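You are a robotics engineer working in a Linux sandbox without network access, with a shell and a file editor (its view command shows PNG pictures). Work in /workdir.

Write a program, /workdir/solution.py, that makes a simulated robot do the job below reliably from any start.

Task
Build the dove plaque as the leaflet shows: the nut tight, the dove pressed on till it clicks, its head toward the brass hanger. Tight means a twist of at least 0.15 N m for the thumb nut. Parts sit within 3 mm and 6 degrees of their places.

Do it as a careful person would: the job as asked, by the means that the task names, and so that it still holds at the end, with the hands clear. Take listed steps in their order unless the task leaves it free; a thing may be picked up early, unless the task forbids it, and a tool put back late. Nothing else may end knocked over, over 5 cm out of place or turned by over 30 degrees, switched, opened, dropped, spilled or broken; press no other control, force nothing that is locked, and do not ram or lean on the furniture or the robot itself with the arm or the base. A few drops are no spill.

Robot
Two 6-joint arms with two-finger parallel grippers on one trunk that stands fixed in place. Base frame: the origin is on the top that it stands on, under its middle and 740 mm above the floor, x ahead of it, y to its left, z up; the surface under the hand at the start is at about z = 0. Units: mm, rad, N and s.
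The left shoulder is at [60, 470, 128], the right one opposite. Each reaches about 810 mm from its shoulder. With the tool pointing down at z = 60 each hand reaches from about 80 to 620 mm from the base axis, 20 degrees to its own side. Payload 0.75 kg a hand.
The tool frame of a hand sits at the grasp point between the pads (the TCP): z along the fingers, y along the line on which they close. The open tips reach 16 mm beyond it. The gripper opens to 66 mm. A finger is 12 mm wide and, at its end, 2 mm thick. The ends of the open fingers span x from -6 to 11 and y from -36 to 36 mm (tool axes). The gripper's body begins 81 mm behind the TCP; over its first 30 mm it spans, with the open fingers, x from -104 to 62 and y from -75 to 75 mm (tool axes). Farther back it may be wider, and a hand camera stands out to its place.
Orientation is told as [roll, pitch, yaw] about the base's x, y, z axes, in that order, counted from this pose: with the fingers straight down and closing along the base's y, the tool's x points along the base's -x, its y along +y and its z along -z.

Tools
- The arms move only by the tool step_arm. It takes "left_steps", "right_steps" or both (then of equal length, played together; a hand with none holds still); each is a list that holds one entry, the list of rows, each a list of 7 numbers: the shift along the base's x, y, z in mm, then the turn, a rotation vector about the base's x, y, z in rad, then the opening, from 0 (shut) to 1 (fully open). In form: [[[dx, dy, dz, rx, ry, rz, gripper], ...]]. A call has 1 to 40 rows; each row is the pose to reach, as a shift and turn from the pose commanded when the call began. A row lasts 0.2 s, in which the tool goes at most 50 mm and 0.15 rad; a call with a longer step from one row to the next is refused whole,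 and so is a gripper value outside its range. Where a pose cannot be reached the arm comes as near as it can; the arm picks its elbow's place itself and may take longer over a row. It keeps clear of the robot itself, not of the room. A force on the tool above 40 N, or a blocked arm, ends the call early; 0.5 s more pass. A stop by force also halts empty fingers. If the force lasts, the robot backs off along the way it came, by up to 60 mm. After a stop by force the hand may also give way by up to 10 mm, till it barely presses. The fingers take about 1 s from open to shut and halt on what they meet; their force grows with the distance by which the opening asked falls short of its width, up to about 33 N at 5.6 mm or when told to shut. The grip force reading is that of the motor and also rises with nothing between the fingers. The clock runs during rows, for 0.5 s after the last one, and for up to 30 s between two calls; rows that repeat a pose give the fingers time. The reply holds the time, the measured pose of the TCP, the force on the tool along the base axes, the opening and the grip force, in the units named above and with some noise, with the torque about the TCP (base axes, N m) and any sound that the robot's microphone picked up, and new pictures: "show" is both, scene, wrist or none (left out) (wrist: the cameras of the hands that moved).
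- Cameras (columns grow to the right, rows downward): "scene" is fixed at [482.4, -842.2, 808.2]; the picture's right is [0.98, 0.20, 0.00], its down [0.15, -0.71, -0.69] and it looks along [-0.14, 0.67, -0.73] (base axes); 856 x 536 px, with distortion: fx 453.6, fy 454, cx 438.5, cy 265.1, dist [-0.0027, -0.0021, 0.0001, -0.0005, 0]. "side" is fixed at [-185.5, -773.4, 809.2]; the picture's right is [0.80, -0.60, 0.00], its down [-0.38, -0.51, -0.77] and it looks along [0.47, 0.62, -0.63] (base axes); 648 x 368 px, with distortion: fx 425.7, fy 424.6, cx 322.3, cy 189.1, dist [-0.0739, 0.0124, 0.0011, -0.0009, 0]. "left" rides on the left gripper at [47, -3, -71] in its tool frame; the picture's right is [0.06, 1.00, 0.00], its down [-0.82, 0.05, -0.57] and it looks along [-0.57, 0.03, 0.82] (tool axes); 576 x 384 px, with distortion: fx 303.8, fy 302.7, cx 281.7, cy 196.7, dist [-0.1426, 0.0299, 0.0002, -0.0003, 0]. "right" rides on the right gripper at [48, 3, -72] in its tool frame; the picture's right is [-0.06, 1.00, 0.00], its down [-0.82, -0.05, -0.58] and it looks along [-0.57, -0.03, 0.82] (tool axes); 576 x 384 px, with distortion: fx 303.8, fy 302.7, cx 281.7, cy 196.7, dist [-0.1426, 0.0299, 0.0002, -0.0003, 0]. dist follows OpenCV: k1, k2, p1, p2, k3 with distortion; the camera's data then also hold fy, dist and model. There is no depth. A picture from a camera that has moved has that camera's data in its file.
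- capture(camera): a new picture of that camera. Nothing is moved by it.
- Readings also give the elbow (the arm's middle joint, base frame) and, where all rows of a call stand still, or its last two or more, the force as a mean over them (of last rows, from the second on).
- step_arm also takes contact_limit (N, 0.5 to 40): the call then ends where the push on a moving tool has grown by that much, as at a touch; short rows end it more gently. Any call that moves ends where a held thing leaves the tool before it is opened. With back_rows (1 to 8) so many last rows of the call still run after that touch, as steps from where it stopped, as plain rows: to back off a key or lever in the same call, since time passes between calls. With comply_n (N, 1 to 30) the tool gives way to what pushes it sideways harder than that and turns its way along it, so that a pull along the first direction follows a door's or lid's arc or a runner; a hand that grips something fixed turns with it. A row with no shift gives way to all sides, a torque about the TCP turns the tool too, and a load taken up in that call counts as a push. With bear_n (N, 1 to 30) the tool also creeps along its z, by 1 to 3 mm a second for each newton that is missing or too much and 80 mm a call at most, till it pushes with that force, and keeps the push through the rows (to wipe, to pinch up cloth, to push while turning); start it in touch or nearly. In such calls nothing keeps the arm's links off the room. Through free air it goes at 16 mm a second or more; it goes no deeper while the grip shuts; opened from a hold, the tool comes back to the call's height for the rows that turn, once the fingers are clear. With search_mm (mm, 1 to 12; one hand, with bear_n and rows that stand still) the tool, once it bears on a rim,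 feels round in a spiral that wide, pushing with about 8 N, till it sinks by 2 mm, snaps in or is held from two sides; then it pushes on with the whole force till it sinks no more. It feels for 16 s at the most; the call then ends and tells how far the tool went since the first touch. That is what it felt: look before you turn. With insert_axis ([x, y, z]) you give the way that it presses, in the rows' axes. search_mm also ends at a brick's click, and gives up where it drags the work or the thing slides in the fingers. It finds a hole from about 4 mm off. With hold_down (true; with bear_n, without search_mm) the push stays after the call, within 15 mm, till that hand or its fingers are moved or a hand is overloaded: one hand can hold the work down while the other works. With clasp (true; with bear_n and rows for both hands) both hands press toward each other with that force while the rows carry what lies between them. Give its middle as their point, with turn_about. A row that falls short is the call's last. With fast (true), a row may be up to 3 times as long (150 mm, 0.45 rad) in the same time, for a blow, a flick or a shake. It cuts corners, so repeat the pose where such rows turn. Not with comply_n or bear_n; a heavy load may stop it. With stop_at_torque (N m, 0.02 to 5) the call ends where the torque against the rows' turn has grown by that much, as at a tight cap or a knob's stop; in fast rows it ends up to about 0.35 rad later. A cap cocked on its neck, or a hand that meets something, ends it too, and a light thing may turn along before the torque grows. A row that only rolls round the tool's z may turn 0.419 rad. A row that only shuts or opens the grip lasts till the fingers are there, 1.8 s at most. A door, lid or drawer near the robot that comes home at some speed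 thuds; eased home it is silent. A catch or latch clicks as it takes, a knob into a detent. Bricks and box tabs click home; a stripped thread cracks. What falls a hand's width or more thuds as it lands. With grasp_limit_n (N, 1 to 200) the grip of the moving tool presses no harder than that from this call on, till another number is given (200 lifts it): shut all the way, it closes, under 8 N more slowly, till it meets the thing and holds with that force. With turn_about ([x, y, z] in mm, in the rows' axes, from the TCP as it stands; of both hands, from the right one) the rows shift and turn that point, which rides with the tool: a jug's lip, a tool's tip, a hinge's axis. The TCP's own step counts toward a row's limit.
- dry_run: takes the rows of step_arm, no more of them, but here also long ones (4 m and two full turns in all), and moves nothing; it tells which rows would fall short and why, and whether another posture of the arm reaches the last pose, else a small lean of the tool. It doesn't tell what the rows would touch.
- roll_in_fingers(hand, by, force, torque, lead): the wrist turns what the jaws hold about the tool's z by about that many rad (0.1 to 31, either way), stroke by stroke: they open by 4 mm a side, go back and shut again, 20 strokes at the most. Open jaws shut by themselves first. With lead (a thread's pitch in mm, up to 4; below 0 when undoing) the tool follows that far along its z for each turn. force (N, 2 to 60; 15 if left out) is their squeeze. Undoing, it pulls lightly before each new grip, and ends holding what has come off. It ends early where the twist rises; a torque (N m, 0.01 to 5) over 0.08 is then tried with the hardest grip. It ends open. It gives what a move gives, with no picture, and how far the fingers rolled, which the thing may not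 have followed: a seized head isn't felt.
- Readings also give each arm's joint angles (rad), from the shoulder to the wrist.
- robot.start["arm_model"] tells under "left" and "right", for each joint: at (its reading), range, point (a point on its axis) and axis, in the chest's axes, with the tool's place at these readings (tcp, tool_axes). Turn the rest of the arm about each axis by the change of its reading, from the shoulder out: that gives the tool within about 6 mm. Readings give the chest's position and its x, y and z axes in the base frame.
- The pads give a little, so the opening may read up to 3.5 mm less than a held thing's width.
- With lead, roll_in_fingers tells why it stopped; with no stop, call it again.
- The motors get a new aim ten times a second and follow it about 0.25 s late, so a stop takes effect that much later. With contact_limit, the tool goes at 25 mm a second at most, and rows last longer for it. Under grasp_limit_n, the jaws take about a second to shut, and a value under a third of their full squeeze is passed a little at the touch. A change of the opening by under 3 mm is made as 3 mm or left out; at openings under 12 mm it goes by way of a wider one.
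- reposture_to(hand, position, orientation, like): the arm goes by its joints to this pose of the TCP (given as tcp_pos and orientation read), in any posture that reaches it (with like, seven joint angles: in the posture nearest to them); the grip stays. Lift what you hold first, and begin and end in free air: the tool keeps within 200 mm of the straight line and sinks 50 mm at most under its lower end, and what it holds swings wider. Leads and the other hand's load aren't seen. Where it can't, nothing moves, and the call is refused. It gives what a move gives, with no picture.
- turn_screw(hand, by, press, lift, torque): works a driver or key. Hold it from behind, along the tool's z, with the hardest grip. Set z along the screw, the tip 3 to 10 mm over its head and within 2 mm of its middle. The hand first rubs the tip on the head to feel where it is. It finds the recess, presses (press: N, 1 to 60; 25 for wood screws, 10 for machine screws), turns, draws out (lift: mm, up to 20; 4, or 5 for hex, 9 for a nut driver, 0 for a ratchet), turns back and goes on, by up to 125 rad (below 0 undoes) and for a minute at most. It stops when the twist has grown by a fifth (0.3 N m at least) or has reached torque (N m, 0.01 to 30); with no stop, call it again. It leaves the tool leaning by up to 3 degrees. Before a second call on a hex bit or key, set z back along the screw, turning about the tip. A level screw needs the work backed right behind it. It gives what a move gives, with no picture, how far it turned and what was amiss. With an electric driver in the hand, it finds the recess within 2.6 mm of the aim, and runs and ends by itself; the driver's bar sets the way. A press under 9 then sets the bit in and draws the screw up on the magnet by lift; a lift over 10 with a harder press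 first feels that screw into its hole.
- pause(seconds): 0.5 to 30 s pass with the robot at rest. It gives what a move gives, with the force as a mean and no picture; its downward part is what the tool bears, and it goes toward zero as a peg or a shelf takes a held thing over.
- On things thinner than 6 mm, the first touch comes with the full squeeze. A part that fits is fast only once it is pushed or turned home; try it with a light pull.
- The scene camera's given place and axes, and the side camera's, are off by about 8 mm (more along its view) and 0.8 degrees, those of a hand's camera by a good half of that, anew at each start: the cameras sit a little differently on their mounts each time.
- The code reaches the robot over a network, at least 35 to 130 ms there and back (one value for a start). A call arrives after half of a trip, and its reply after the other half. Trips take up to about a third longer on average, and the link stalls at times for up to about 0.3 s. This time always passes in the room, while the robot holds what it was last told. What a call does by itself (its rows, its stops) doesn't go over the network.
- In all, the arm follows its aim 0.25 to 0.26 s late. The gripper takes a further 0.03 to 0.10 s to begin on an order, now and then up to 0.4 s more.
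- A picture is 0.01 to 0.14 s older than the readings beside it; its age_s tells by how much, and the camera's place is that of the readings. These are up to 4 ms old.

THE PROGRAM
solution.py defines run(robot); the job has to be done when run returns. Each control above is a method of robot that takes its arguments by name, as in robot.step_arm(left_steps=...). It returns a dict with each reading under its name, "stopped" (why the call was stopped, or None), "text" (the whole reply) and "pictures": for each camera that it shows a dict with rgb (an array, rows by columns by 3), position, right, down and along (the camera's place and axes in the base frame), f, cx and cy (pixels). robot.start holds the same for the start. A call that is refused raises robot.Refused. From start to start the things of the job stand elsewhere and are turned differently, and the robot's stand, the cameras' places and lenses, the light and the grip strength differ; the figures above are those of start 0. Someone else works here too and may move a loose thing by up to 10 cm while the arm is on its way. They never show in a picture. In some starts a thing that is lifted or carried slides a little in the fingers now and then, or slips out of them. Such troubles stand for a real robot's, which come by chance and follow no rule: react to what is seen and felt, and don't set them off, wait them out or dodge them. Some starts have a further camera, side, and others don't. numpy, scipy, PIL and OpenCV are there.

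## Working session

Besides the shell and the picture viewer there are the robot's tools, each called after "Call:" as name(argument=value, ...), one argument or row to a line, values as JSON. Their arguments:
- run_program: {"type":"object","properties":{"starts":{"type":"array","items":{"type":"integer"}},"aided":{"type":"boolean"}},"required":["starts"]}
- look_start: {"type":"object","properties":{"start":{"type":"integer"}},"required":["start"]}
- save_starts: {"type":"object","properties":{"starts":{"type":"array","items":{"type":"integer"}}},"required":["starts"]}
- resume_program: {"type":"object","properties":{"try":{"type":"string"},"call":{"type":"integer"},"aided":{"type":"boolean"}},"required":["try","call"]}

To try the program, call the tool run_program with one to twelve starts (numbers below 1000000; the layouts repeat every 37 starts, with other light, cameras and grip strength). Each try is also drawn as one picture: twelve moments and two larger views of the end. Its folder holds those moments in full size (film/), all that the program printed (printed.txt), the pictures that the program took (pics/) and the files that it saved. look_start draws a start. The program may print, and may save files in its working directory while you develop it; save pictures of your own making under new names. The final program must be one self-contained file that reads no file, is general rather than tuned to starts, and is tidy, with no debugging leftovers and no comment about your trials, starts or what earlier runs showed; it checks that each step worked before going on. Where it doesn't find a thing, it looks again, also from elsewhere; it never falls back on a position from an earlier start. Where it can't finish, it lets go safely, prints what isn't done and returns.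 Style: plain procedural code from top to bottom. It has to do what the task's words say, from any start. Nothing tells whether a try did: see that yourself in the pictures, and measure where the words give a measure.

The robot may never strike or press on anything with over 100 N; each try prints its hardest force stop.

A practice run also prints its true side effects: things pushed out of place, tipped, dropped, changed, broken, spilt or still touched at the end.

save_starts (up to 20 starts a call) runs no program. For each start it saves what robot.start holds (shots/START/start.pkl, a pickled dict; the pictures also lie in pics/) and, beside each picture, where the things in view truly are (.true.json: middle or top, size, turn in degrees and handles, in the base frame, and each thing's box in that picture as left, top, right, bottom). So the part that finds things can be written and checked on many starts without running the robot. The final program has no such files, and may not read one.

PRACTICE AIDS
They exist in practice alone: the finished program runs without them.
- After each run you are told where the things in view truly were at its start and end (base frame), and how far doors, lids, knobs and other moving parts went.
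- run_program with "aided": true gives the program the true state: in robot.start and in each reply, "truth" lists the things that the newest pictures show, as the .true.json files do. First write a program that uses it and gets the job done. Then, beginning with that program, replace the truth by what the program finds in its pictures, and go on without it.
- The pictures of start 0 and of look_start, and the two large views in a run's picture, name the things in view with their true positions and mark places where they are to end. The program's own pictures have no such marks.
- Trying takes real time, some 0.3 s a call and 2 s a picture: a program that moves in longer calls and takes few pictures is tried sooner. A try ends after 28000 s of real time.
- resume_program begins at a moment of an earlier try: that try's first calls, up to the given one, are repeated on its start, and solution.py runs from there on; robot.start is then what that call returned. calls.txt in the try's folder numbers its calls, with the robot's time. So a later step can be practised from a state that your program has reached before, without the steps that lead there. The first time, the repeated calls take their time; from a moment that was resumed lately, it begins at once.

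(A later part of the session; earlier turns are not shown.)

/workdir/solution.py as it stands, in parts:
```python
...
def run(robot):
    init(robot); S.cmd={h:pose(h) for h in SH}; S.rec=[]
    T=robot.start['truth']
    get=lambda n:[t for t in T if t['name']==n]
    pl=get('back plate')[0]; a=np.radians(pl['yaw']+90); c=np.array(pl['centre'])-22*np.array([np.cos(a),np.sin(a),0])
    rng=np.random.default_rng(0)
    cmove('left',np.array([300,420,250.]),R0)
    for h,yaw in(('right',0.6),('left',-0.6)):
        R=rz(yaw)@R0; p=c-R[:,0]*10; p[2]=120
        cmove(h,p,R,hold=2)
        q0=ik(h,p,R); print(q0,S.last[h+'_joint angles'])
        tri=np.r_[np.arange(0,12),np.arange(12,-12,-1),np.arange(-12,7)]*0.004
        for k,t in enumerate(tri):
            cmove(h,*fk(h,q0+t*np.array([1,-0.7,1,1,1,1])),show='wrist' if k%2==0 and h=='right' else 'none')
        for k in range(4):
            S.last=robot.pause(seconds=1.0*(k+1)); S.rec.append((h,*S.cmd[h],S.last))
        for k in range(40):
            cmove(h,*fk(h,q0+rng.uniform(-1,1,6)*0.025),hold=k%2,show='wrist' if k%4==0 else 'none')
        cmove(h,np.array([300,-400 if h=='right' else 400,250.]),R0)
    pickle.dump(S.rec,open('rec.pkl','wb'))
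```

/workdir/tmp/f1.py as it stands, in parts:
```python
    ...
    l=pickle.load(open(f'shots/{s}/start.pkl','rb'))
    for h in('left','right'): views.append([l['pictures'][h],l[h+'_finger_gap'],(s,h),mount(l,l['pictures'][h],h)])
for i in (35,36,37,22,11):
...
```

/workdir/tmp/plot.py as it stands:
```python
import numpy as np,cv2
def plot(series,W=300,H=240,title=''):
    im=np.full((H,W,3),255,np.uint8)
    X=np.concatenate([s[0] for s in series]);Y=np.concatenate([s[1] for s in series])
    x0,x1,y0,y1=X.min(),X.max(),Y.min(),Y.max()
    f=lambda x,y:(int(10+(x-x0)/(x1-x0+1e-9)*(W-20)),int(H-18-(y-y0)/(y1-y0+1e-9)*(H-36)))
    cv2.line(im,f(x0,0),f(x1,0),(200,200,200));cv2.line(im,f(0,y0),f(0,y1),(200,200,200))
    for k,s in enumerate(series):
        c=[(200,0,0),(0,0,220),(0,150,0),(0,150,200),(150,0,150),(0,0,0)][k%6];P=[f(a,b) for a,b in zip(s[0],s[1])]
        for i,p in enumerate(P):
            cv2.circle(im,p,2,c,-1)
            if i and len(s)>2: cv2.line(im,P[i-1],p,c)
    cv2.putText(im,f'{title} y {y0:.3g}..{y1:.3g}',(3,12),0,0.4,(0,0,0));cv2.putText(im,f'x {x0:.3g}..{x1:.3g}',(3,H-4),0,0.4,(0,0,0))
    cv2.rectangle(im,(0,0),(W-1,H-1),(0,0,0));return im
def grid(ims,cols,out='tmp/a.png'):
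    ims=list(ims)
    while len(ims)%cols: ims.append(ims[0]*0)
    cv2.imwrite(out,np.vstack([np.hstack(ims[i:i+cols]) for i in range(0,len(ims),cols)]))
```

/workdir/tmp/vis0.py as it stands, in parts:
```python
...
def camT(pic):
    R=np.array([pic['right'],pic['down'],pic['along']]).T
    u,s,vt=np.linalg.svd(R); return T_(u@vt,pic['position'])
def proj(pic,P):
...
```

```bash
mkdir -p /workdir/src; cd /workdir; cat > src/10_head.py <<'E'
"""Builds the dove plaque: long rays, short rays, clamp disc, thumb nut, dove.

The arms' readings are some millimetres and degrees off, while the dovetails have half a
millimetre of play. So every part is measured with the hand cameras, by fitting a model of
its edges, and each move is reckoned from what the camera of the moving hand sees.
Units are mm, rad and N. A pose is a 4 x 4 matrix.
"""
from types import SimpleNamespace as Record

import cv2
import numpy as np
from scipy.ndimage import gaussian_filter1d
from scipy.optimize import least_squares
from scipy.spatial.transform import Rotation

HANDS = ("left", "right")
inv = np.linalg.inv
norm = np.linalg.norm


class Unfinished(Exception):
    """The job cannot be taken any further."""


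# ---------------------------------------------------------------- poses

def pose(position=(0, 0, 0), turn=(0, 0, 0)):
    """The pose with this position and this rotation vector."""
    result = np.eye(4)
    result[:3, :3] = cv2.Rodrigues(np.array(turn, float))[0]
    result[:3, 3] = position
    return result


def flat(x, y, yaw, z=0.0):
    return pose((x, y, z), (0, 0, yaw))


def six(frame):
    """A pose as its position and rotation vector in one array."""
    return np.r_[frame[:3, 3], Rotation.from_matrix(frame[:3, :3]).as_rotvec()]


def from_six(values):
    return pose(values[:3], values[3:6])


def carry(frame, points):
    return np.asarray(points, float) @ frame[:3, :3].T + frame[:3, 3]


def yaw_of(frame):
    return np.arctan2(frame[1, 0], frame[0, 0])


def tilt_of(frame):
    return np.arccos(np.clip(abs(frame[2, 2]), 0, 1))


def levelled(frame, z=0.0):
    return flat(frame[0, 3], frame[1, 3], yaw_of(frame), z)


def shifted(frame, shift):
    return pose(shift) @ frame


def wrap(angle):
    return (angle + np.pi) % (2 * np.pi) - np.pi


def apart(first, second):
    """The level distance between two poses."""
    return norm(first[:2, 3] - second[:2, 3])


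E
cat > src/20_kin.py <<'E'
# ---------------------------------------------------------------- the arms' geometry

SHOULDER = {"left": np.array([60.0, 470.0, 128.0]), "right": np.array([60.0, -470.0, 128.0])}
UPPER_ARM = np.array([59.55, 0.0, 300.0])
FOREARM = 300.0
HAND_LENGTH = 199.75
DOWN = np.diag([-1.0, 1.0, -1.0, 1.0])
FLANGE = np.array([[0.0, 0.0, 1.0], [0.0, 1.0, 0.0], [-1.0, 0.0, 0.0]])
JOINT_LOW = np.array([-3.0, -1.75, 0.33, -1.5, 0.15, -3.0])
JOINT_HIGH = np.array([3.0, 1.17, 3.05, 1.5, 2.15, 3.0])


def about(axis, angle):
    result = np.eye(3)
    first, second = (axis + 1) % 3, (axis + 2) % 3
    result[first, first] = result[second, second] = np.cos(angle)
    result[second, first] = np.sin(angle)
    result[first, second] = -result[second, first]
    return result


def tool_pose(hand, joints):
    upper = about(2, joints[0]) @ about(1, joints[1])
    fore = upper @ about(1, joints[2] - np.pi / 2)
    result = np.eye(4)
    result[:3, :3] = fore @ about(0, joints[3]) @ about(1, joints[4]) @ about(0, joints[5]) @ FLANGE
    result[:3, 3] = SHOULDER[hand] + upper @ UPPER_ARM + fore[:, 0] * FOREARM + result[:3, 2] * HAND_LENGTH
    return result


def joint_angles(hand, tool):
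    """The elbow-up joint angles for a tool pose; beyond reach, those of the stretched arm."""
    wrist = tool[:3, 3] - tool[:3, 2] * HAND_LENGTH - SHOULDER[hand]
    upper, crank = norm(UPPER_ARM), np.arctan2(UPPER_ARM[0], UPPER_ARM[2])
    bend = np.arccos(np.clip((wrist @ wrist - upper ** 2 - FOREARM ** 2) / (2 * upper * FOREARM), -1, 1))
    waist = np.arctan2(wrist[1], wrist[0])
    lean = np.arctan2(np.hypot(wrist[0], wrist[1]), wrist[2])
    lean -= np.arctan2(FOREARM * np.sin(bend), upper + FOREARM * np.cos(bend))
    rest = (about(2, waist) @ about(1, lean + bend - np.pi / 2)).T @ tool[:3, :3] @ FLANGE.T
    return np.array([waist, lean - crank, bend + crank, np.arctan2(rest[1, 0], -rest[2, 0]),
                     np.arccos(np.clip(rest[0, 0], -1, 1)), np.arctan2(rest[0, 1], rest[0, 2])])


def read_joints(reply, hand):
    """The joint angles of a reply, taken from its tool pose, which is told more finely."""
    tool = np.eye(4)
    tool[:3, :3] = Rotation.from_euler("xyz", reply[hand + "_orientation"]).as_matrix() @ DOWN[:3, :3]
    tool[:3, 3] = reply[hand + "_tcp_pos"]
    return joint_angles(hand, tool)


E
cat > src/30_models.py <<'E'
# ---------------------------------------------------------------- the parts' shapes
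# A model is a list of prisms. Its origin lies on its underside: on the axis of the plate, the
# disc and the nut, under the dove's socket, and at the dovetail's end of a ray. Its x points to
# the plate's hanger, to the dove's head and to a ray's round end.

TABLE, BLUE, WOOD, WHITE, GOLD, RED, STEEL, FINGER = range(8)
TOP_COLOUR = np.array([(130, 95, 75), (80, 140, 200), (220, 170, 110), (235, 230, 220),
                       (200, 140, 30), (205, 60, 60), (150, 150, 150), (30, 28, 26)], float)
WALL_COLOUR = TOP_COLOUR * np.array([1, 0.6, 0.45, 0.7, 0.7, 0.6, 1, 1])[:, None]

PLATE_RADIUS, PLATE_TOP, TEETH_TOP, BOLT_TOP = 95.0, 8.0, 15.5, 61.0
SLOT_END, SLOT_MOUTH = 33.9, 53.9
RAY_HEIGHT, DISC_HEIGHT, NUT_HEIGHT = 12.0, 18.0, 11.0
SLOT_ANGLE = np.pi / 6


def prism(outline, bottom, top, tone, sharp=True):
    """An upright prism over an anticlockwise outline, with points sampled along that outline.

    Only the edges of a sharp prism are fitted; the others merely hide what lies behind them.
    """
    outline = np.asarray(outline, float)
    corners, points, ways = [], [], []
    for start, end in zip(outline, np.roll(outline, -1, axis=0)):
        length = norm(end - start)
        pieces, samples = int(length / 12) + 1, int(length / 1.8) + 1
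        corners += [start + (end - start) * i / pieces for i in range(pieces)]
        points += [start + (end - start) * (i + 0.7) / (samples + 0.4) for i in range(samples)]
        ways += [(end - start) / length] * samples
    return Record(corners=np.array(corners), points=np.array(points), ways=np.array(ways),
                  bottom=bottom, top=top, tone=tone, sharp=sharp)


def ellipse(length, width, sides=48, x=0.0, first=0.0):
    angles = first + np.arange(sides) * 2 * np.pi / sides
    return np.c_[x + length * np.cos(angles), width * np.sin(angles)]


def mirrored(half):
    """The whole outline of a shape whose left half is given from its front to its back."""
    return list(half) + [(x, -y) for x, y in reversed(half) if y > 0]


def turned(outline, angle):
    return np.asarray(outline, float) @ about(2, angle)[:2, :2].T


def ray_model(length, shoulder, widest, tone):
    tip = [(length - widest + widest * np.cos(a), widest * np.sin(a)) for a in np.radians([0, 30, 60, 90])]
    return [prism(mirrored(tip + [(26, shoulder), (20, 4.5), (0, 6.5)]), 0, RAY_HEIGHT, tone)]


def plate_model():
    slot = [(SLOT_MOUTH, -5.05), (SLOT_END, -7.0), (SLOT_END, 7.0), (SLOT_MOUTH, 5.05)]
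    stripe = [(59.3, -4.15), (90.7, -4.15), (90.7, 4.15), (59.3, 4.15)]
    model = [prism(ellipse(PLATE_RADIUS, PLATE_RADIUS, 72), 0, PLATE_TOP - 0.1, BLUE)]
    model += [prism(turned(stripe, k * SLOT_ANGLE), PLATE_TOP, PLATE_TOP, GOLD if k % 2 else WHITE)
              for k in range(12)]
    model.append(prism(np.vstack([turned(slot, k * SLOT_ANGLE) for k in range(12)]), PLATE_TOP, TEETH_TOP, WOOD))
    model.append(prism(ellipse(3, 3, 12), TEETH_TOP, BOLT_TOP, STEEL, sharp=False))
    return model


DOVE_FEATHERS = [(9.6, 0), (9.6, 11.2), (19.4, 19.1), (29.9, 31.3), (36.5, 41.2), (39.3, 47.6), (39.0, 51.0),
                 (34.7, 50.5), (24.7, 42.3), (26.7, 54.0), (25.1, 56.8), (21.5, 54.9), (14.5, 45.1),
                 (13.1, 51.6), (10.8, 53.8), (8.0, 52.0), (4.0, 42.0), (0.4, 45.0), (-1.9, 44.1), (-3.6, 35.0),
                 (-6.4, 34.9), (-8.5, 32.1), (-7.2, 23.2), (-4.5, 17.2), (0.3, 11.5), (0.3, 5.0), (-22.0, 5.0),
                 (-28.0, 9.4), (-34.3, 12.5), (-41.0, 14.2), (-45.7, 14.2), (-47.8, 11.0), (-46.5, 7.9),
                 (-51.0, 6.7), (-52.9, 3.8), (-48.6, 0)]

MODELS = {
    "plate": plate_model(),
    "long ray": ray_model(107.0, 7.5, 13.5, GOLD),
    "short ray": ray_model(75.0, 7.0, 10.5, WHITE),
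    "disc": [prism(ellipse(54, 54, 64), 0, 4, RED), prism(ellipse(19, 19, 36), 4, DISC_HEIGHT, RED)],
    "nut": [prism(ellipse(13.8, 13.8, 24), 0, NUT_HEIGHT, GOLD)],
    "dove": [prism(mirrored(DOVE_FEATHERS), 0, 5.5, WHITE),
             prism(ellipse(8.5, 8.5, 16, x=31), 6, 14, WHITE, sharp=False),
             prism(ellipse(27, 11.3, 24), 0, 17, WHITE, sharp=False)],
}


E
cat > src/40_vision.py <<'E'
# ---------------------------------------------------------------- pictures

# A finger's outline as the hand camera sees it, in tool axes with y counted from the pad's face:
# its near edge, the corners of its tip and its far edge.
FINGER_EDGES = np.array([[(14.36, 14.9, -14.0), (8.3, 2.05, 16.0)], [(8.3, 0.25, 16.2), (-1.3, 0.0, 15.75)],
                         [(-1.3, 0.0, 15.75), (-15.7, 3.96, -24.0)]])
FINGER_COVER = np.array([(30, 70, -42), (23, 30, -38), (19, 19, -28), (15.2, 14.9, -14), (12.2, 8.5, 1), (9.3, 2, 17),
                         (9.3, -0.6, 17), (-1.8, -0.8, 17), (-8.5, 1.2, -4), (-15.7, 3.2, -24), (-24, 4, -50),
                         (-24, 3, -80), (0, 70, -80), (25, 70, -60)])


def project(picture, points):
    """The pixels of points given in the camera's axes."""
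    k1, k2, p1, p2, k3 = picture["dist"]
    depth = np.maximum(points[..., 2], 5.0)
    x, y = np.clip(points[..., 0] / depth, -3, 3), np.clip(points[..., 1] / depth, -3, 3)
    r2 = x * x + y * y
    gain = 1 + r2 * (k1 + r2 * (k2 + r2 * k3))
    return np.stack([picture["f"] * (x * gain + 2 * p1 * x * y + p2 * (r2 + 2 * x * x)) + picture["cx"],
                     picture["fy"] * (y * gain + p1 * (r2 + 2 * y * y) + 2 * p2 * x * y) + picture["cy"]], -1)


def sample(image, pixels, outside=0, smooth=True):
    """The image's values at a table of pixels."""
    pixels = pixels.astype(np.float32)
    return cv2.remap(image, pixels[..., 0], pixels[..., 1], cv2.INTER_LINEAR if smooth else cv2.INTER_NEAREST,
                     borderValue=(outside,) * 4)


def fill(image, pixels, value):
    cv2.fillPoly(image, [np.round(pixels * 16).astype(np.int32)], value, shift=4)


def camera_axes(picture):
    """The camera's pose as a picture tells it."""
    left, _, right = np.linalg.svd(np.array([picture["right"], picture["down"], picture["along"]]).T)
    result = pose(picture["position"])
    result[:3, :3] = left @ right
    return result


def finger_mask(picture, mount, gap):
    mask = np.zeros(picture["rgb"].shape[:2], np.uint8)
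    outline = np.vstack([np.linspace(a, b, 4, endpoint=False)
                         for a, b in zip(FINGER_COVER, np.roll(FINGER_COVER, -1, axis=0))])
    for side in (1, -1):
        fill(mask, project(picture, carry(inv(mount), (outline + (0, gap / 2, 0)) * (1, side, 1))), 1)
    return mask > 0


def ramp(values, zero, one):
    return np.clip((values - zero) / (one - zero), 0, 1)


def colour_maps(shot):
    """For each tone, how much each pixel looks like it (0 to 1); under FINGER, what is hidden."""
    if shot.maps is None:
        red, green, blue = np.log(cv2.GaussianBlur(shot.rgb, (0, 0), 0.7) + 6).transpose(2, 0, 1)
        warmth, purple = (red - blue) / 2, red + blue - 2 * green
        table = (abs(warmth - 0.33) < 0.17) & (abs(purple - 0.02) < 0.13) & (red > 4.0) & ~shot.fingers
        small = cv2.resize(np.dstack([warmth * table, purple * table, green * table, table]).astype(np.float32),
                           None, fx=0.125, fy=0.125, interpolation=cv2.INTER_AREA)
        small = cv2.GaussianBlur(small, (0, 0), 4) + 0.02 * cv2.GaussianBlur(small, (0, 0), 16)
        small += 1e-3 * np.array([0.3, 0.02, 4.55, 1], np.float32)
        near = cv2.resize(small[..., :3] / small[..., 3:], shot.fingers.shape[::-1])
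        cooler, purple, brighter = near[..., 0] - warmth, purple - near[..., 1], green - near[..., 2]
        lit = ramp(red, 3.4, 3.8)
        shot.maps = {
            BLUE: ramp(warmth, -0.05, -0.2) * ramp(blue, 3.6, 4.0),
            WHITE: ramp(cooler, 0.06, 0.14) * ramp(brighter, 0.15, 0.35) * ramp(warmth, -0.15, -0.05),
            GOLD: ramp(purple, -0.14, -0.3) * lit * ramp(warmth, -0.1, 0.0),
            RED: ramp(purple, 0.25, 0.5) * lit,
            FINGER: np.maximum(shot.fingers, ramp(np.maximum(red, blue) - near[..., 2], -0.3, -0.55)
                               * ramp(warmth, 0.25, 0.15)).astype(np.float32),
        }
    return shot.maps


# ---------------------------------------------------------------- fitting models to edges

def render(shot, scene):
    """Paints a scene, a list of (model, pose in the camera's axes), as labels.

    Prism number n shows as 2n + 2 on its walls and 2n + 3 on its top; 0 is the table, 1 a finger.
    """
    labels = np.zeros(shot.fingers.shape, np.uint8)
    prisms = [(part, frame) for model, frame in scene for part in model]
    up = shot.camera[2, :3]
    layers = {}
    for number, (part, frame) in enumerate(prisms):
        height = up @ (frame[:3, 3] - scene[0][1][:3, 3]) + part.top
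        layers.setdefault(round(height * 20), []).append(number)
    for height in sorted(layers):
        tops = []
        for number in layers[height]:
            part, frame = prisms[number]
            low, high = (project(shot.picture, carry(frame, np.insert(part.corners, 2, z, axis=1)))
                         for z in (part.bottom, part.top))
            tops.append((high, 2 * number + 3))
            if part.top > part.bottom:
                walls = np.stack([low, np.roll(low, -1, axis=0), np.roll(high, -1, axis=0), high], axis=1)
                for wall in np.round(walls * 16).astype(np.int32):
                    cv2.fillConvexPoly(labels, wall, 2 * number + 2, shift=4)
        for outline, label in tops:
            fill(labels, outline, label)
    labels[shot.fingers] = 1
    tones = np.array([TABLE, FINGER] + [part.tone for part, _ in prisms for _ in range(2)])
    colours = np.where((np.arange(len(tones)) % 2 == 1)[:, None], TOP_COLOUR[tones], WALL_COLOUR[tones])
    return labels, tones, colours


def edge_pixels(picture, frame, points, ways):
    """The pixels of edge points and the normals there that point out of the shape."""
    pixels = project(picture, carry(frame, points))
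    along = project(picture, carry(frame, points + 0.1 * ways)) - pixels
    along /= np.maximum(norm(along, axis=1), 1e-9)[:, None]
    return pixels, np.c_[-along[:, 1], along[:, 0]]


def visible_edges(shot, scene, index):
    """The edge points of one thing of a scene that should show, with the change of colour there."""
    labels, tones, colours = render(shot, scene)
    model, frame = scene[index]
    first = sum(len(other) for other, _ in scene[:index])
    found = []
    for number, part in enumerate(model, first):
        for z, label in ((part.top, 2 * number + 3), (part.bottom, 2 * number + 2)):
            if not part.sharp or (label % 2 == 0 and part.top == part.bottom):
                continue
            points, ways = np.insert(part.points, 2, z, axis=1), np.insert(part.ways, 2, 0, axis=1)
            pixels, normals = edge_pixels(shot.picture, frame, points, ways)
            around = sample(labels, pixels[:, None] + normals[:, None] * np.array([-2.6, -1.5, 1.5, 2.8])[:, None],
                            outside=1, smooth=False)
            inner, outer = around[:, 1], around[:, 2]
            use = (inner == label) & (around[:, 0] // 2 == number + 1) & (outer != label) & (outer == around[:, 3])
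            use &= (outer != 1) & (tones[outer] != STEEL) & (outer != 2 * number + 3)
            if part.tone == GOLD:
                use &= tones[outer] != GOLD
            change = colours[outer] - colours[inner]
            change /= np.maximum(norm(change, axis=1), 1e-9)[:, None]
            change[(tones[outer] == GOLD) | (part.tone == GOLD)] = 0
            found.append((points[use], ways[use], change[use]))
    return [np.concatenate(column) for column in zip(*found)]


def find_edges(image, pixels, normals, change, reach):
    """Looks along each normal for the edge whose colour changes as expected; gives its offset and strength."""
    steps = np.arange(-reach - 2, reach + 2.01, 0.5)
    profiles = sample(image, pixels[:, None] + normals[:, None] * steps[:, None])
    slopes = 2 * gaussian_filter1d(profiles, 1.4, axis=1, order=1)[:, 3:-3]
    steps = steps[3:-3]
    size = norm(slopes, axis=2) + 1e-6
    agreement = np.where(change.any(axis=1)[:, None], np.einsum("nsc,nc->ns", slopes, change) / size, 1)
    strength = size * ramp(agreement, -0.1, 0.4)
    peaks = (strength[:, 1:-1] >= strength[:, :-2]) & (strength[:, 1:-1] > strength[:, 2:])
    merit = peaks * np.sqrt(strength[:, 1:-1]) * np.exp(-0.5 * (steps[1:-1] / (reach + 1)) ** 2)
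    best, rows = merit.argmax(axis=1) + 1, np.arange(len(pixels))
    before, peak, after = (strength[rows, best + k] for k in (-1, 0, 1))
    offset = steps[best] + 0.25 * (before - after) / np.minimum(before - 2 * peak + after, -1e-6)
    return offset, peak * (merit.max(axis=1) > 0)


def fit_edges(shot, edges, frame, prior, spread, reach, image=None):
    """Moves a pose, held toward a prior, till the edge points lie on the picture's edges.

    Gives the pose, the share of the points that have found their edge, and the information matrix.
    """
    points, ways, change = edges
    pixels, normals = edge_pixels(shot.picture, frame, points, ways)
    offset, strength = find_edges(shot.rgb if image is None else image, pixels, normals, change, reach)
    goals, weight = pixels + normals * offset[:, None], ramp(strength, 3, 9)
    stiffness = np.diag(1 / np.asarray(spread, float) ** 2)
    nudges = np.diag([0.01] * 3 + [0.0001] * 3)

    def misses(trial):
        return ((project(shot.picture, carry(trial, points)) - goals) * normals).sum(axis=1)

    miss = misses(frame)
    slopes = np.array([(misses(frame @ from_six(nudge)) - miss) / nudge.max() for nudge in nudges]).T
    for scale in np.geomspace(0.6 * reach, 0.2 * reach + 0.1, 6):
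        trust = weight / (1 + (miss / scale) ** 2) ** 2
        information = slopes.T @ (slopes * trust[:, None]) / 1.0
        pull = slopes.T @ (trust * miss) / 1.0 + stiffness @ six(inv(prior) @ frame)
        frame = frame @ from_six(-np.linalg.solve(information + stiffness, pull))
        miss = misses(frame)
    return frame, np.mean((weight > 0.3) & (abs(miss) < 0.9)), information


def fit_thing(shot, scene, index, spread, reaches=(6, 4, 2.5, 1.5), prior=None, riders=()):
    """Fits one thing of a scene; the things numbered in riders move with it."""
    scene = list(scene)
    model, frame = scene[index]
    prior = frame if prior is None else prior
    fit = Record(frame=frame, share=0.0, count=0, information=np.zeros((6, 6)))
    for reach in reaches:
        edges = visible_edges(shot, scene, index)
        if len(edges[0]) < 12:
            return Record(frame=fit.frame, share=0.0, count=0, information=np.zeros((6, 6)))
        before = fit.frame
        fit.frame, fit.share, fit.information = fit_edges(shot, edges, before, prior, spread, reach)
        fit.count = int(fit.share * len(edges[0]))
        for number in (index, *riders):
            scene[number] = (scene[number][0], fit.frame @ inv(before) @ scene[number][1])
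    return fit


def find_mount(shot, nominal):
    """Where the camera sits on its hand, told by where it sees the open fingers."""
    points, ways = [], []
    for side in (1, -1):
        for (start, end), count in zip((FINGER_EDGES + (0, shot.gap / 2, 0)) * (1, side, 1), (20, 8, 20)):
            points.append(start + np.linspace(0.1, 0.9, count)[:, None] * (end - start))
            ways.append(np.tile(side * (end - start) / norm(end - start), (count, 1)))
    points, ways = np.vstack(points), np.vstack(ways)
    frame = inv(nominal)
    normals = edge_pixels(shot.picture, frame, points, ways)[1]
    light = cv2.GaussianBlur(np.log(shot.rgb.max(axis=2) + 15), (0, 0), 2)
    shifts = np.mgrid[-10:10.1:1, -10:10.1:1, -18:18.1:2].reshape(3, -1).T
    pixels = project(shot.picture, carry(frame, points)[None] + shifts[:, None])
    rise = sample(light, pixels + normals) - sample(light, pixels - normals)
    fitted = shifted(frame, shifts[np.clip(rise, -0.1, 0.1).mean(axis=1).argmax()])
    edges = points, ways, np.full((len(points), 3), 3 ** -0.5)
    for reach in (5, 3, 1.5):
        fitted, share, _ = fit_edges(shot, edges, fitted, frame, [8] * 3 + [0.004] * 3, reach, 20 * np.sqrt(shot.rgb))
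    return inv(fitted), share


# ---------------------------------------------------------------- searching from above

def overhead(shot, image, centre, half, step, z, outside=0):
    """An image of a shot redrawn as seen from straight above the plane at height z; rows run along y."""
    line = np.arange(-half, half + 1) * step
    x, y = np.meshgrid(centre[0] + line, centre[1] + line)
    points = carry(inv(shot.camera), np.dstack([x, y, np.full_like(x, z)]))
    pixels = project(shot.picture, points)
    pixels[points[..., 2] < 20] = -10
    return sample(image, pixels, outside)


def template(scene, tones, yaw, half, step, rim):
    """A scene from above: above 0 where these tones show, below 0 in a rim round them, each summing to 1."""
    image = np.zeros((2 * half + 1,) * 2, np.uint8)
    for part, frame in sorted(((part, frame) for model, frame in scene for part in model),
                              key=lambda entry: entry[0].top + entry[1][2, 3]):
        outline = carry(flat(0, 0, yaw) @ frame, np.insert(part.corners, 2, 0, axis=1))[:, :2]
        fill(image, outline / step + half, int(part.tone in tones))
    distance = cv2.distanceTransform(1 - image, cv2.DIST_L2, 3) * step
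    around = (distance > rim[0]) & (distance <= rim[1])
    return (image / image.sum()).astype(np.float32), (around / around.sum()).astype(np.float32)


def search(shot, scene, tones, z, centre, radius, yaws, step, rim=(0, 12), hidden=None):
    """Matches a scene's plan with the picture round a place; gives the best places as (score, seen, pose)."""
    maps = colour_maps(shot)
    size = max(norm(carry(frame, np.insert(part.corners, 2, 0, axis=1))[:, :2], axis=1).max()
               for model, frame in scene for part in model if part.tone in tones)
    half, reach = int((size + rim[1]) / step) + 1, int(radius / step) + 1
    cover = maps[FINGER] if hidden is None else np.maximum(maps[FINGER], hidden)
    seen = 1 - overhead(shot, cover, centre, half + reach, step, z, outside=1)
    match = overhead(shot, np.max([maps[tone] for tone in tones], axis=0), centre, half + reach, step, z) * seen
    best = np.full((2 * reach + 1,) * 2, -1, np.float32)
    best_yaw, best_seen = np.zeros_like(best), np.zeros_like(best)
    for yaw in yaws:
        inside, around = template(scene, tones, yaw, half, step, rim)
        shown, rim_shown = (cv2.matchTemplate(seen, mask, cv2.TM_CCORR) for mask in (inside, around))
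        score = (cv2.matchTemplate(match, inside, cv2.TM_CCORR) / (0.92 * shown + 0.08)
                 - cv2.matchTemplate(match, around, cv2.TM_CCORR) / (0.92 * rim_shown + 0.08))
        better = score > best
        best[better], best_yaw[better], best_seen[better] = score[better], yaw, shown[better]
    window = np.ones((2 * int(10 / step) + 1,) * 2, np.uint8)
    rows, columns = np.nonzero((best >= cv2.dilate(best, window)) & (best > 0.3))
    places = [(best[r, c], best_seen[r, c],
               flat(centre[0] + (c - reach) * step, centre[1] + (r - reach) * step, best_yaw[r, c]))
              for r, c in zip(rows, columns)]
    return sorted(places, key=lambda place: -place[0])


E
cat > tmp/devlib.py <<'E'
import glob,pickle,time,sys
exec(''.join(open(f).read() for f in sorted(glob.glob('/workdir/src/*.py'))))
sys.path.insert(0,'/workdir/tmp')
from plot import plot,grid
np.set_printoptions(precision=2,suppress=True,linewidth=200)
NOM=pickle.load(open('/workdir/tmp/f1.pkl','rb'))[1]
def mkshot(pic,reply,h,mount=None):
    q=read_joints(reply,h);mount=NOM[h] if mount is None else mount
    s=Record(picture=pic,rgb=pic['rgb'].astype(np.float32),hand=h,joints=q,gap=reply[h+'_finger_gap'],maps=None)
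    s.camera=tool_pose(h,q)@mount;s.fingers=finger_mask(pic,mount,s.gap);return s
def draw(shot,scene,idx,sc=1.0,crop=None,txt=''):
    im=cv2.resize(shot.picture['rgb'][...,::-1],None,fx=sc,fy=sc,interpolation=cv2.INTER_CUBIC).copy()
    c=cv2.findContours(shot.fingers.astype(np.uint8),cv2.RETR_LIST,cv2.CHAIN_APPROX_NONE)[0]
    cv2.polylines(im,[(x*sc).astype(np.int32) for x in c],False,(255,0,255))
    for i in idx:
        P,W,C=visible_edges(shot,scene,i)
        if not len(P): continue
        uv,n=edge_pixels(shot.picture,scene[i][1],P,W);o,st=find_edges(shot.rgb,uv,n,C,1.5)
        for p,a,b in zip(uv,o,st): cv2.circle(im,tuple(np.round((p+.5)*sc-.5).astype(int).tolist()),1 if sc>1.2 else 0,(0,255,0) if abs(a)<.9 and b>4.8 else (0,0,255),-1)
    if crop: im=im[int(crop[1]*sc):int(crop[3]*sc),int(crop[0]*sc):int(crop[2]*sc)].copy()
    cv2.putText(im,txt,(4,im.shape[0]-6),0,0.45,(0,255,255));return im
def true_pose(t):
    x,y,z=t['centre'];a=np.radians(t['yaw']);n=t['name']
    if n=='back plate': return flat(x,y,a+np.pi/2)@pose((-22,0,0))
    if n=='long ray': return flat(x,y,a)@pose((-53.5,0,0))
    if n=='short ray': return flat(x,y,a)@pose((-37.5,0,0))
    if n=='wooden dove': return flat(x,y,a+np.pi/2)@pose((2.3,0,0))
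    return flat(x,y,a)
KIND={'back plate':'plate','long ray':'long ray','short ray':'short ray','clamp disc':'disc','thumb nut':'nut','wooden dove':'dove'}
E
cat > tmp/t1.py <<'E'
exec(open('tmp/devlib.py').read())
import json
ims=[];out=[]
for s in range(37):
    l=pickle.load(open(f'shots/{s}/start.pkl','rb'));T=json.load(open(f'shots/{s}/pics/000_scene.true.json'))['things']
    for h in HANDS:
        sh=mkshot(l['pictures'][h],l,h);t0=time.time();M,share=find_mount(sh,NOM[h]);t1=time.time()
        sh=mkshot(l['pictures'][h],l,h,M);Tp=true_pose(T[0]);txt=f'{s} {h} {share:.2f}'
        pl=search(sh,[(MODELS['plate'],np.eye(4))],[BLUE],8,Tp[:2,3],50,yaw_of(Tp)+np.radians([-6,-3,0,3,6]),2)
        t2=time.time()
        if pl and pl[0][1]>0.35:
            f=fit_thing(sh,[(MODELS['plate'],inv(sh.camera)@pl[0][2])],0,[30]*3+[.1]*3,(7,7,5,3,1.5))
            E=sh.camera@f.frame;txt+=f' sc {pl[0][0]:.2f} seen {pl[0][1]:.2f} sh {f.share:.2f} n {f.count}'
            out.append((s,h[0],round(f.share,2),f.count))
            if f.share<0.75 or s<2: ims.append(draw(sh,[(MODELS['plate'],f.frame)],[0],1,txt=txt))
        if share<0.85: print(txt)
print(out,t1-t0,t2-t1,time.time()-t2)
grid(ims[:9],3)
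E
python3 tmp/t1.py
```

```text
[(0, 'l', np.float64(0.95), 1309), (0, 'r', np.float64(0.98), 1116), (1, 'l', np.float64(0.93), 1018), (1, 'r', np.float64(0.98), 1194), (2, 'l', np.float64(0.97), 1342), (2, 'r', np.float64(0.99), 1250), (3, 'l', np.float64(0.95), 912), (3, 'r', np.float64(0.99), 1046), (4, 'r', np.float64(1.0), 1183), (6, 'l', np.float64(0.96), 1012), (6, 'r', np.float64(0.97), 1186), (7, 'l', np.float64(0.9), 914), (7, 'r', np.float64(0.94), 1405), (8, 'l', np.float64(0.87), 594), (9, 'l', np.float64(0.92), 890), (9, 'r', np.float64(0.99), 1123), (10, 'l', np.float64(0.97), 471), (10, 'r', np.float64(1.0), 581), (11, 'r', np.float64(1.0), 610), (12, 'l', np.float64(0.93), 554), (12, 'r', np.float64(1.0), 847), (14, 'l', np.float64(0.98), 1114), (14, 'r', np.float64(0.98), 1151), (15, 'r', np.float64(1.0), 877), (16, 'l', np.float64(0.96), 730), (16, 'r', np.float64(1.0), 1163), (17, 'l', np.float64(0.98), 1043), (17, 'r', np.float64(0.95), 1039), (18, 'r', np.float64(0.99), 1298), (19, 'l', np.float64(0.96), 834), (19, 'r', np.float64(0.97), 1235), (21, 'l', np.float64(0.85), 586), (21, 'r', np.float64(0.99), 1303), (22, 'r', np.float64(0.95), 1437), (23, 'l', np.float64(0.96), 1271), (23, 'r', np.float64(1.0), 1264), (24, 'l', np.float64(0.98), 1207), (24, 'r', np.float64(1.0), 1219), (25, 'r', np.float64(1.0), 1220), (26, 'l', np.float64(0.98), 767), (26, 'r', np.float64(0.97), 1130), (28, 'r', np.float64(0.94), 1282), (29, 'l', np.float64(0.95), 1002), (29, 'r', np.float64(1.0), 1202), (30, 'r', np.float64(0.99), 566), (31, 'r', np.float64(1.0), 1333), (32, 'l', np.float64(0.88), 733), (32, 'r', np.float64(1.0), 1187), (34, 'l', np.float64(0.93), 1115), (34, 'r', np.float64(1.0), 1238), (35, 'l', np.float64(0.99), 1103), (35, 'r', np.float64(0.99),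 1121), (36, 'l', np.float64(0.93), 1022), (36, 'r', np.float64(1.0), 1259)] 0.04732990264892578 0.029844284057617188 0.05206608772277832
```

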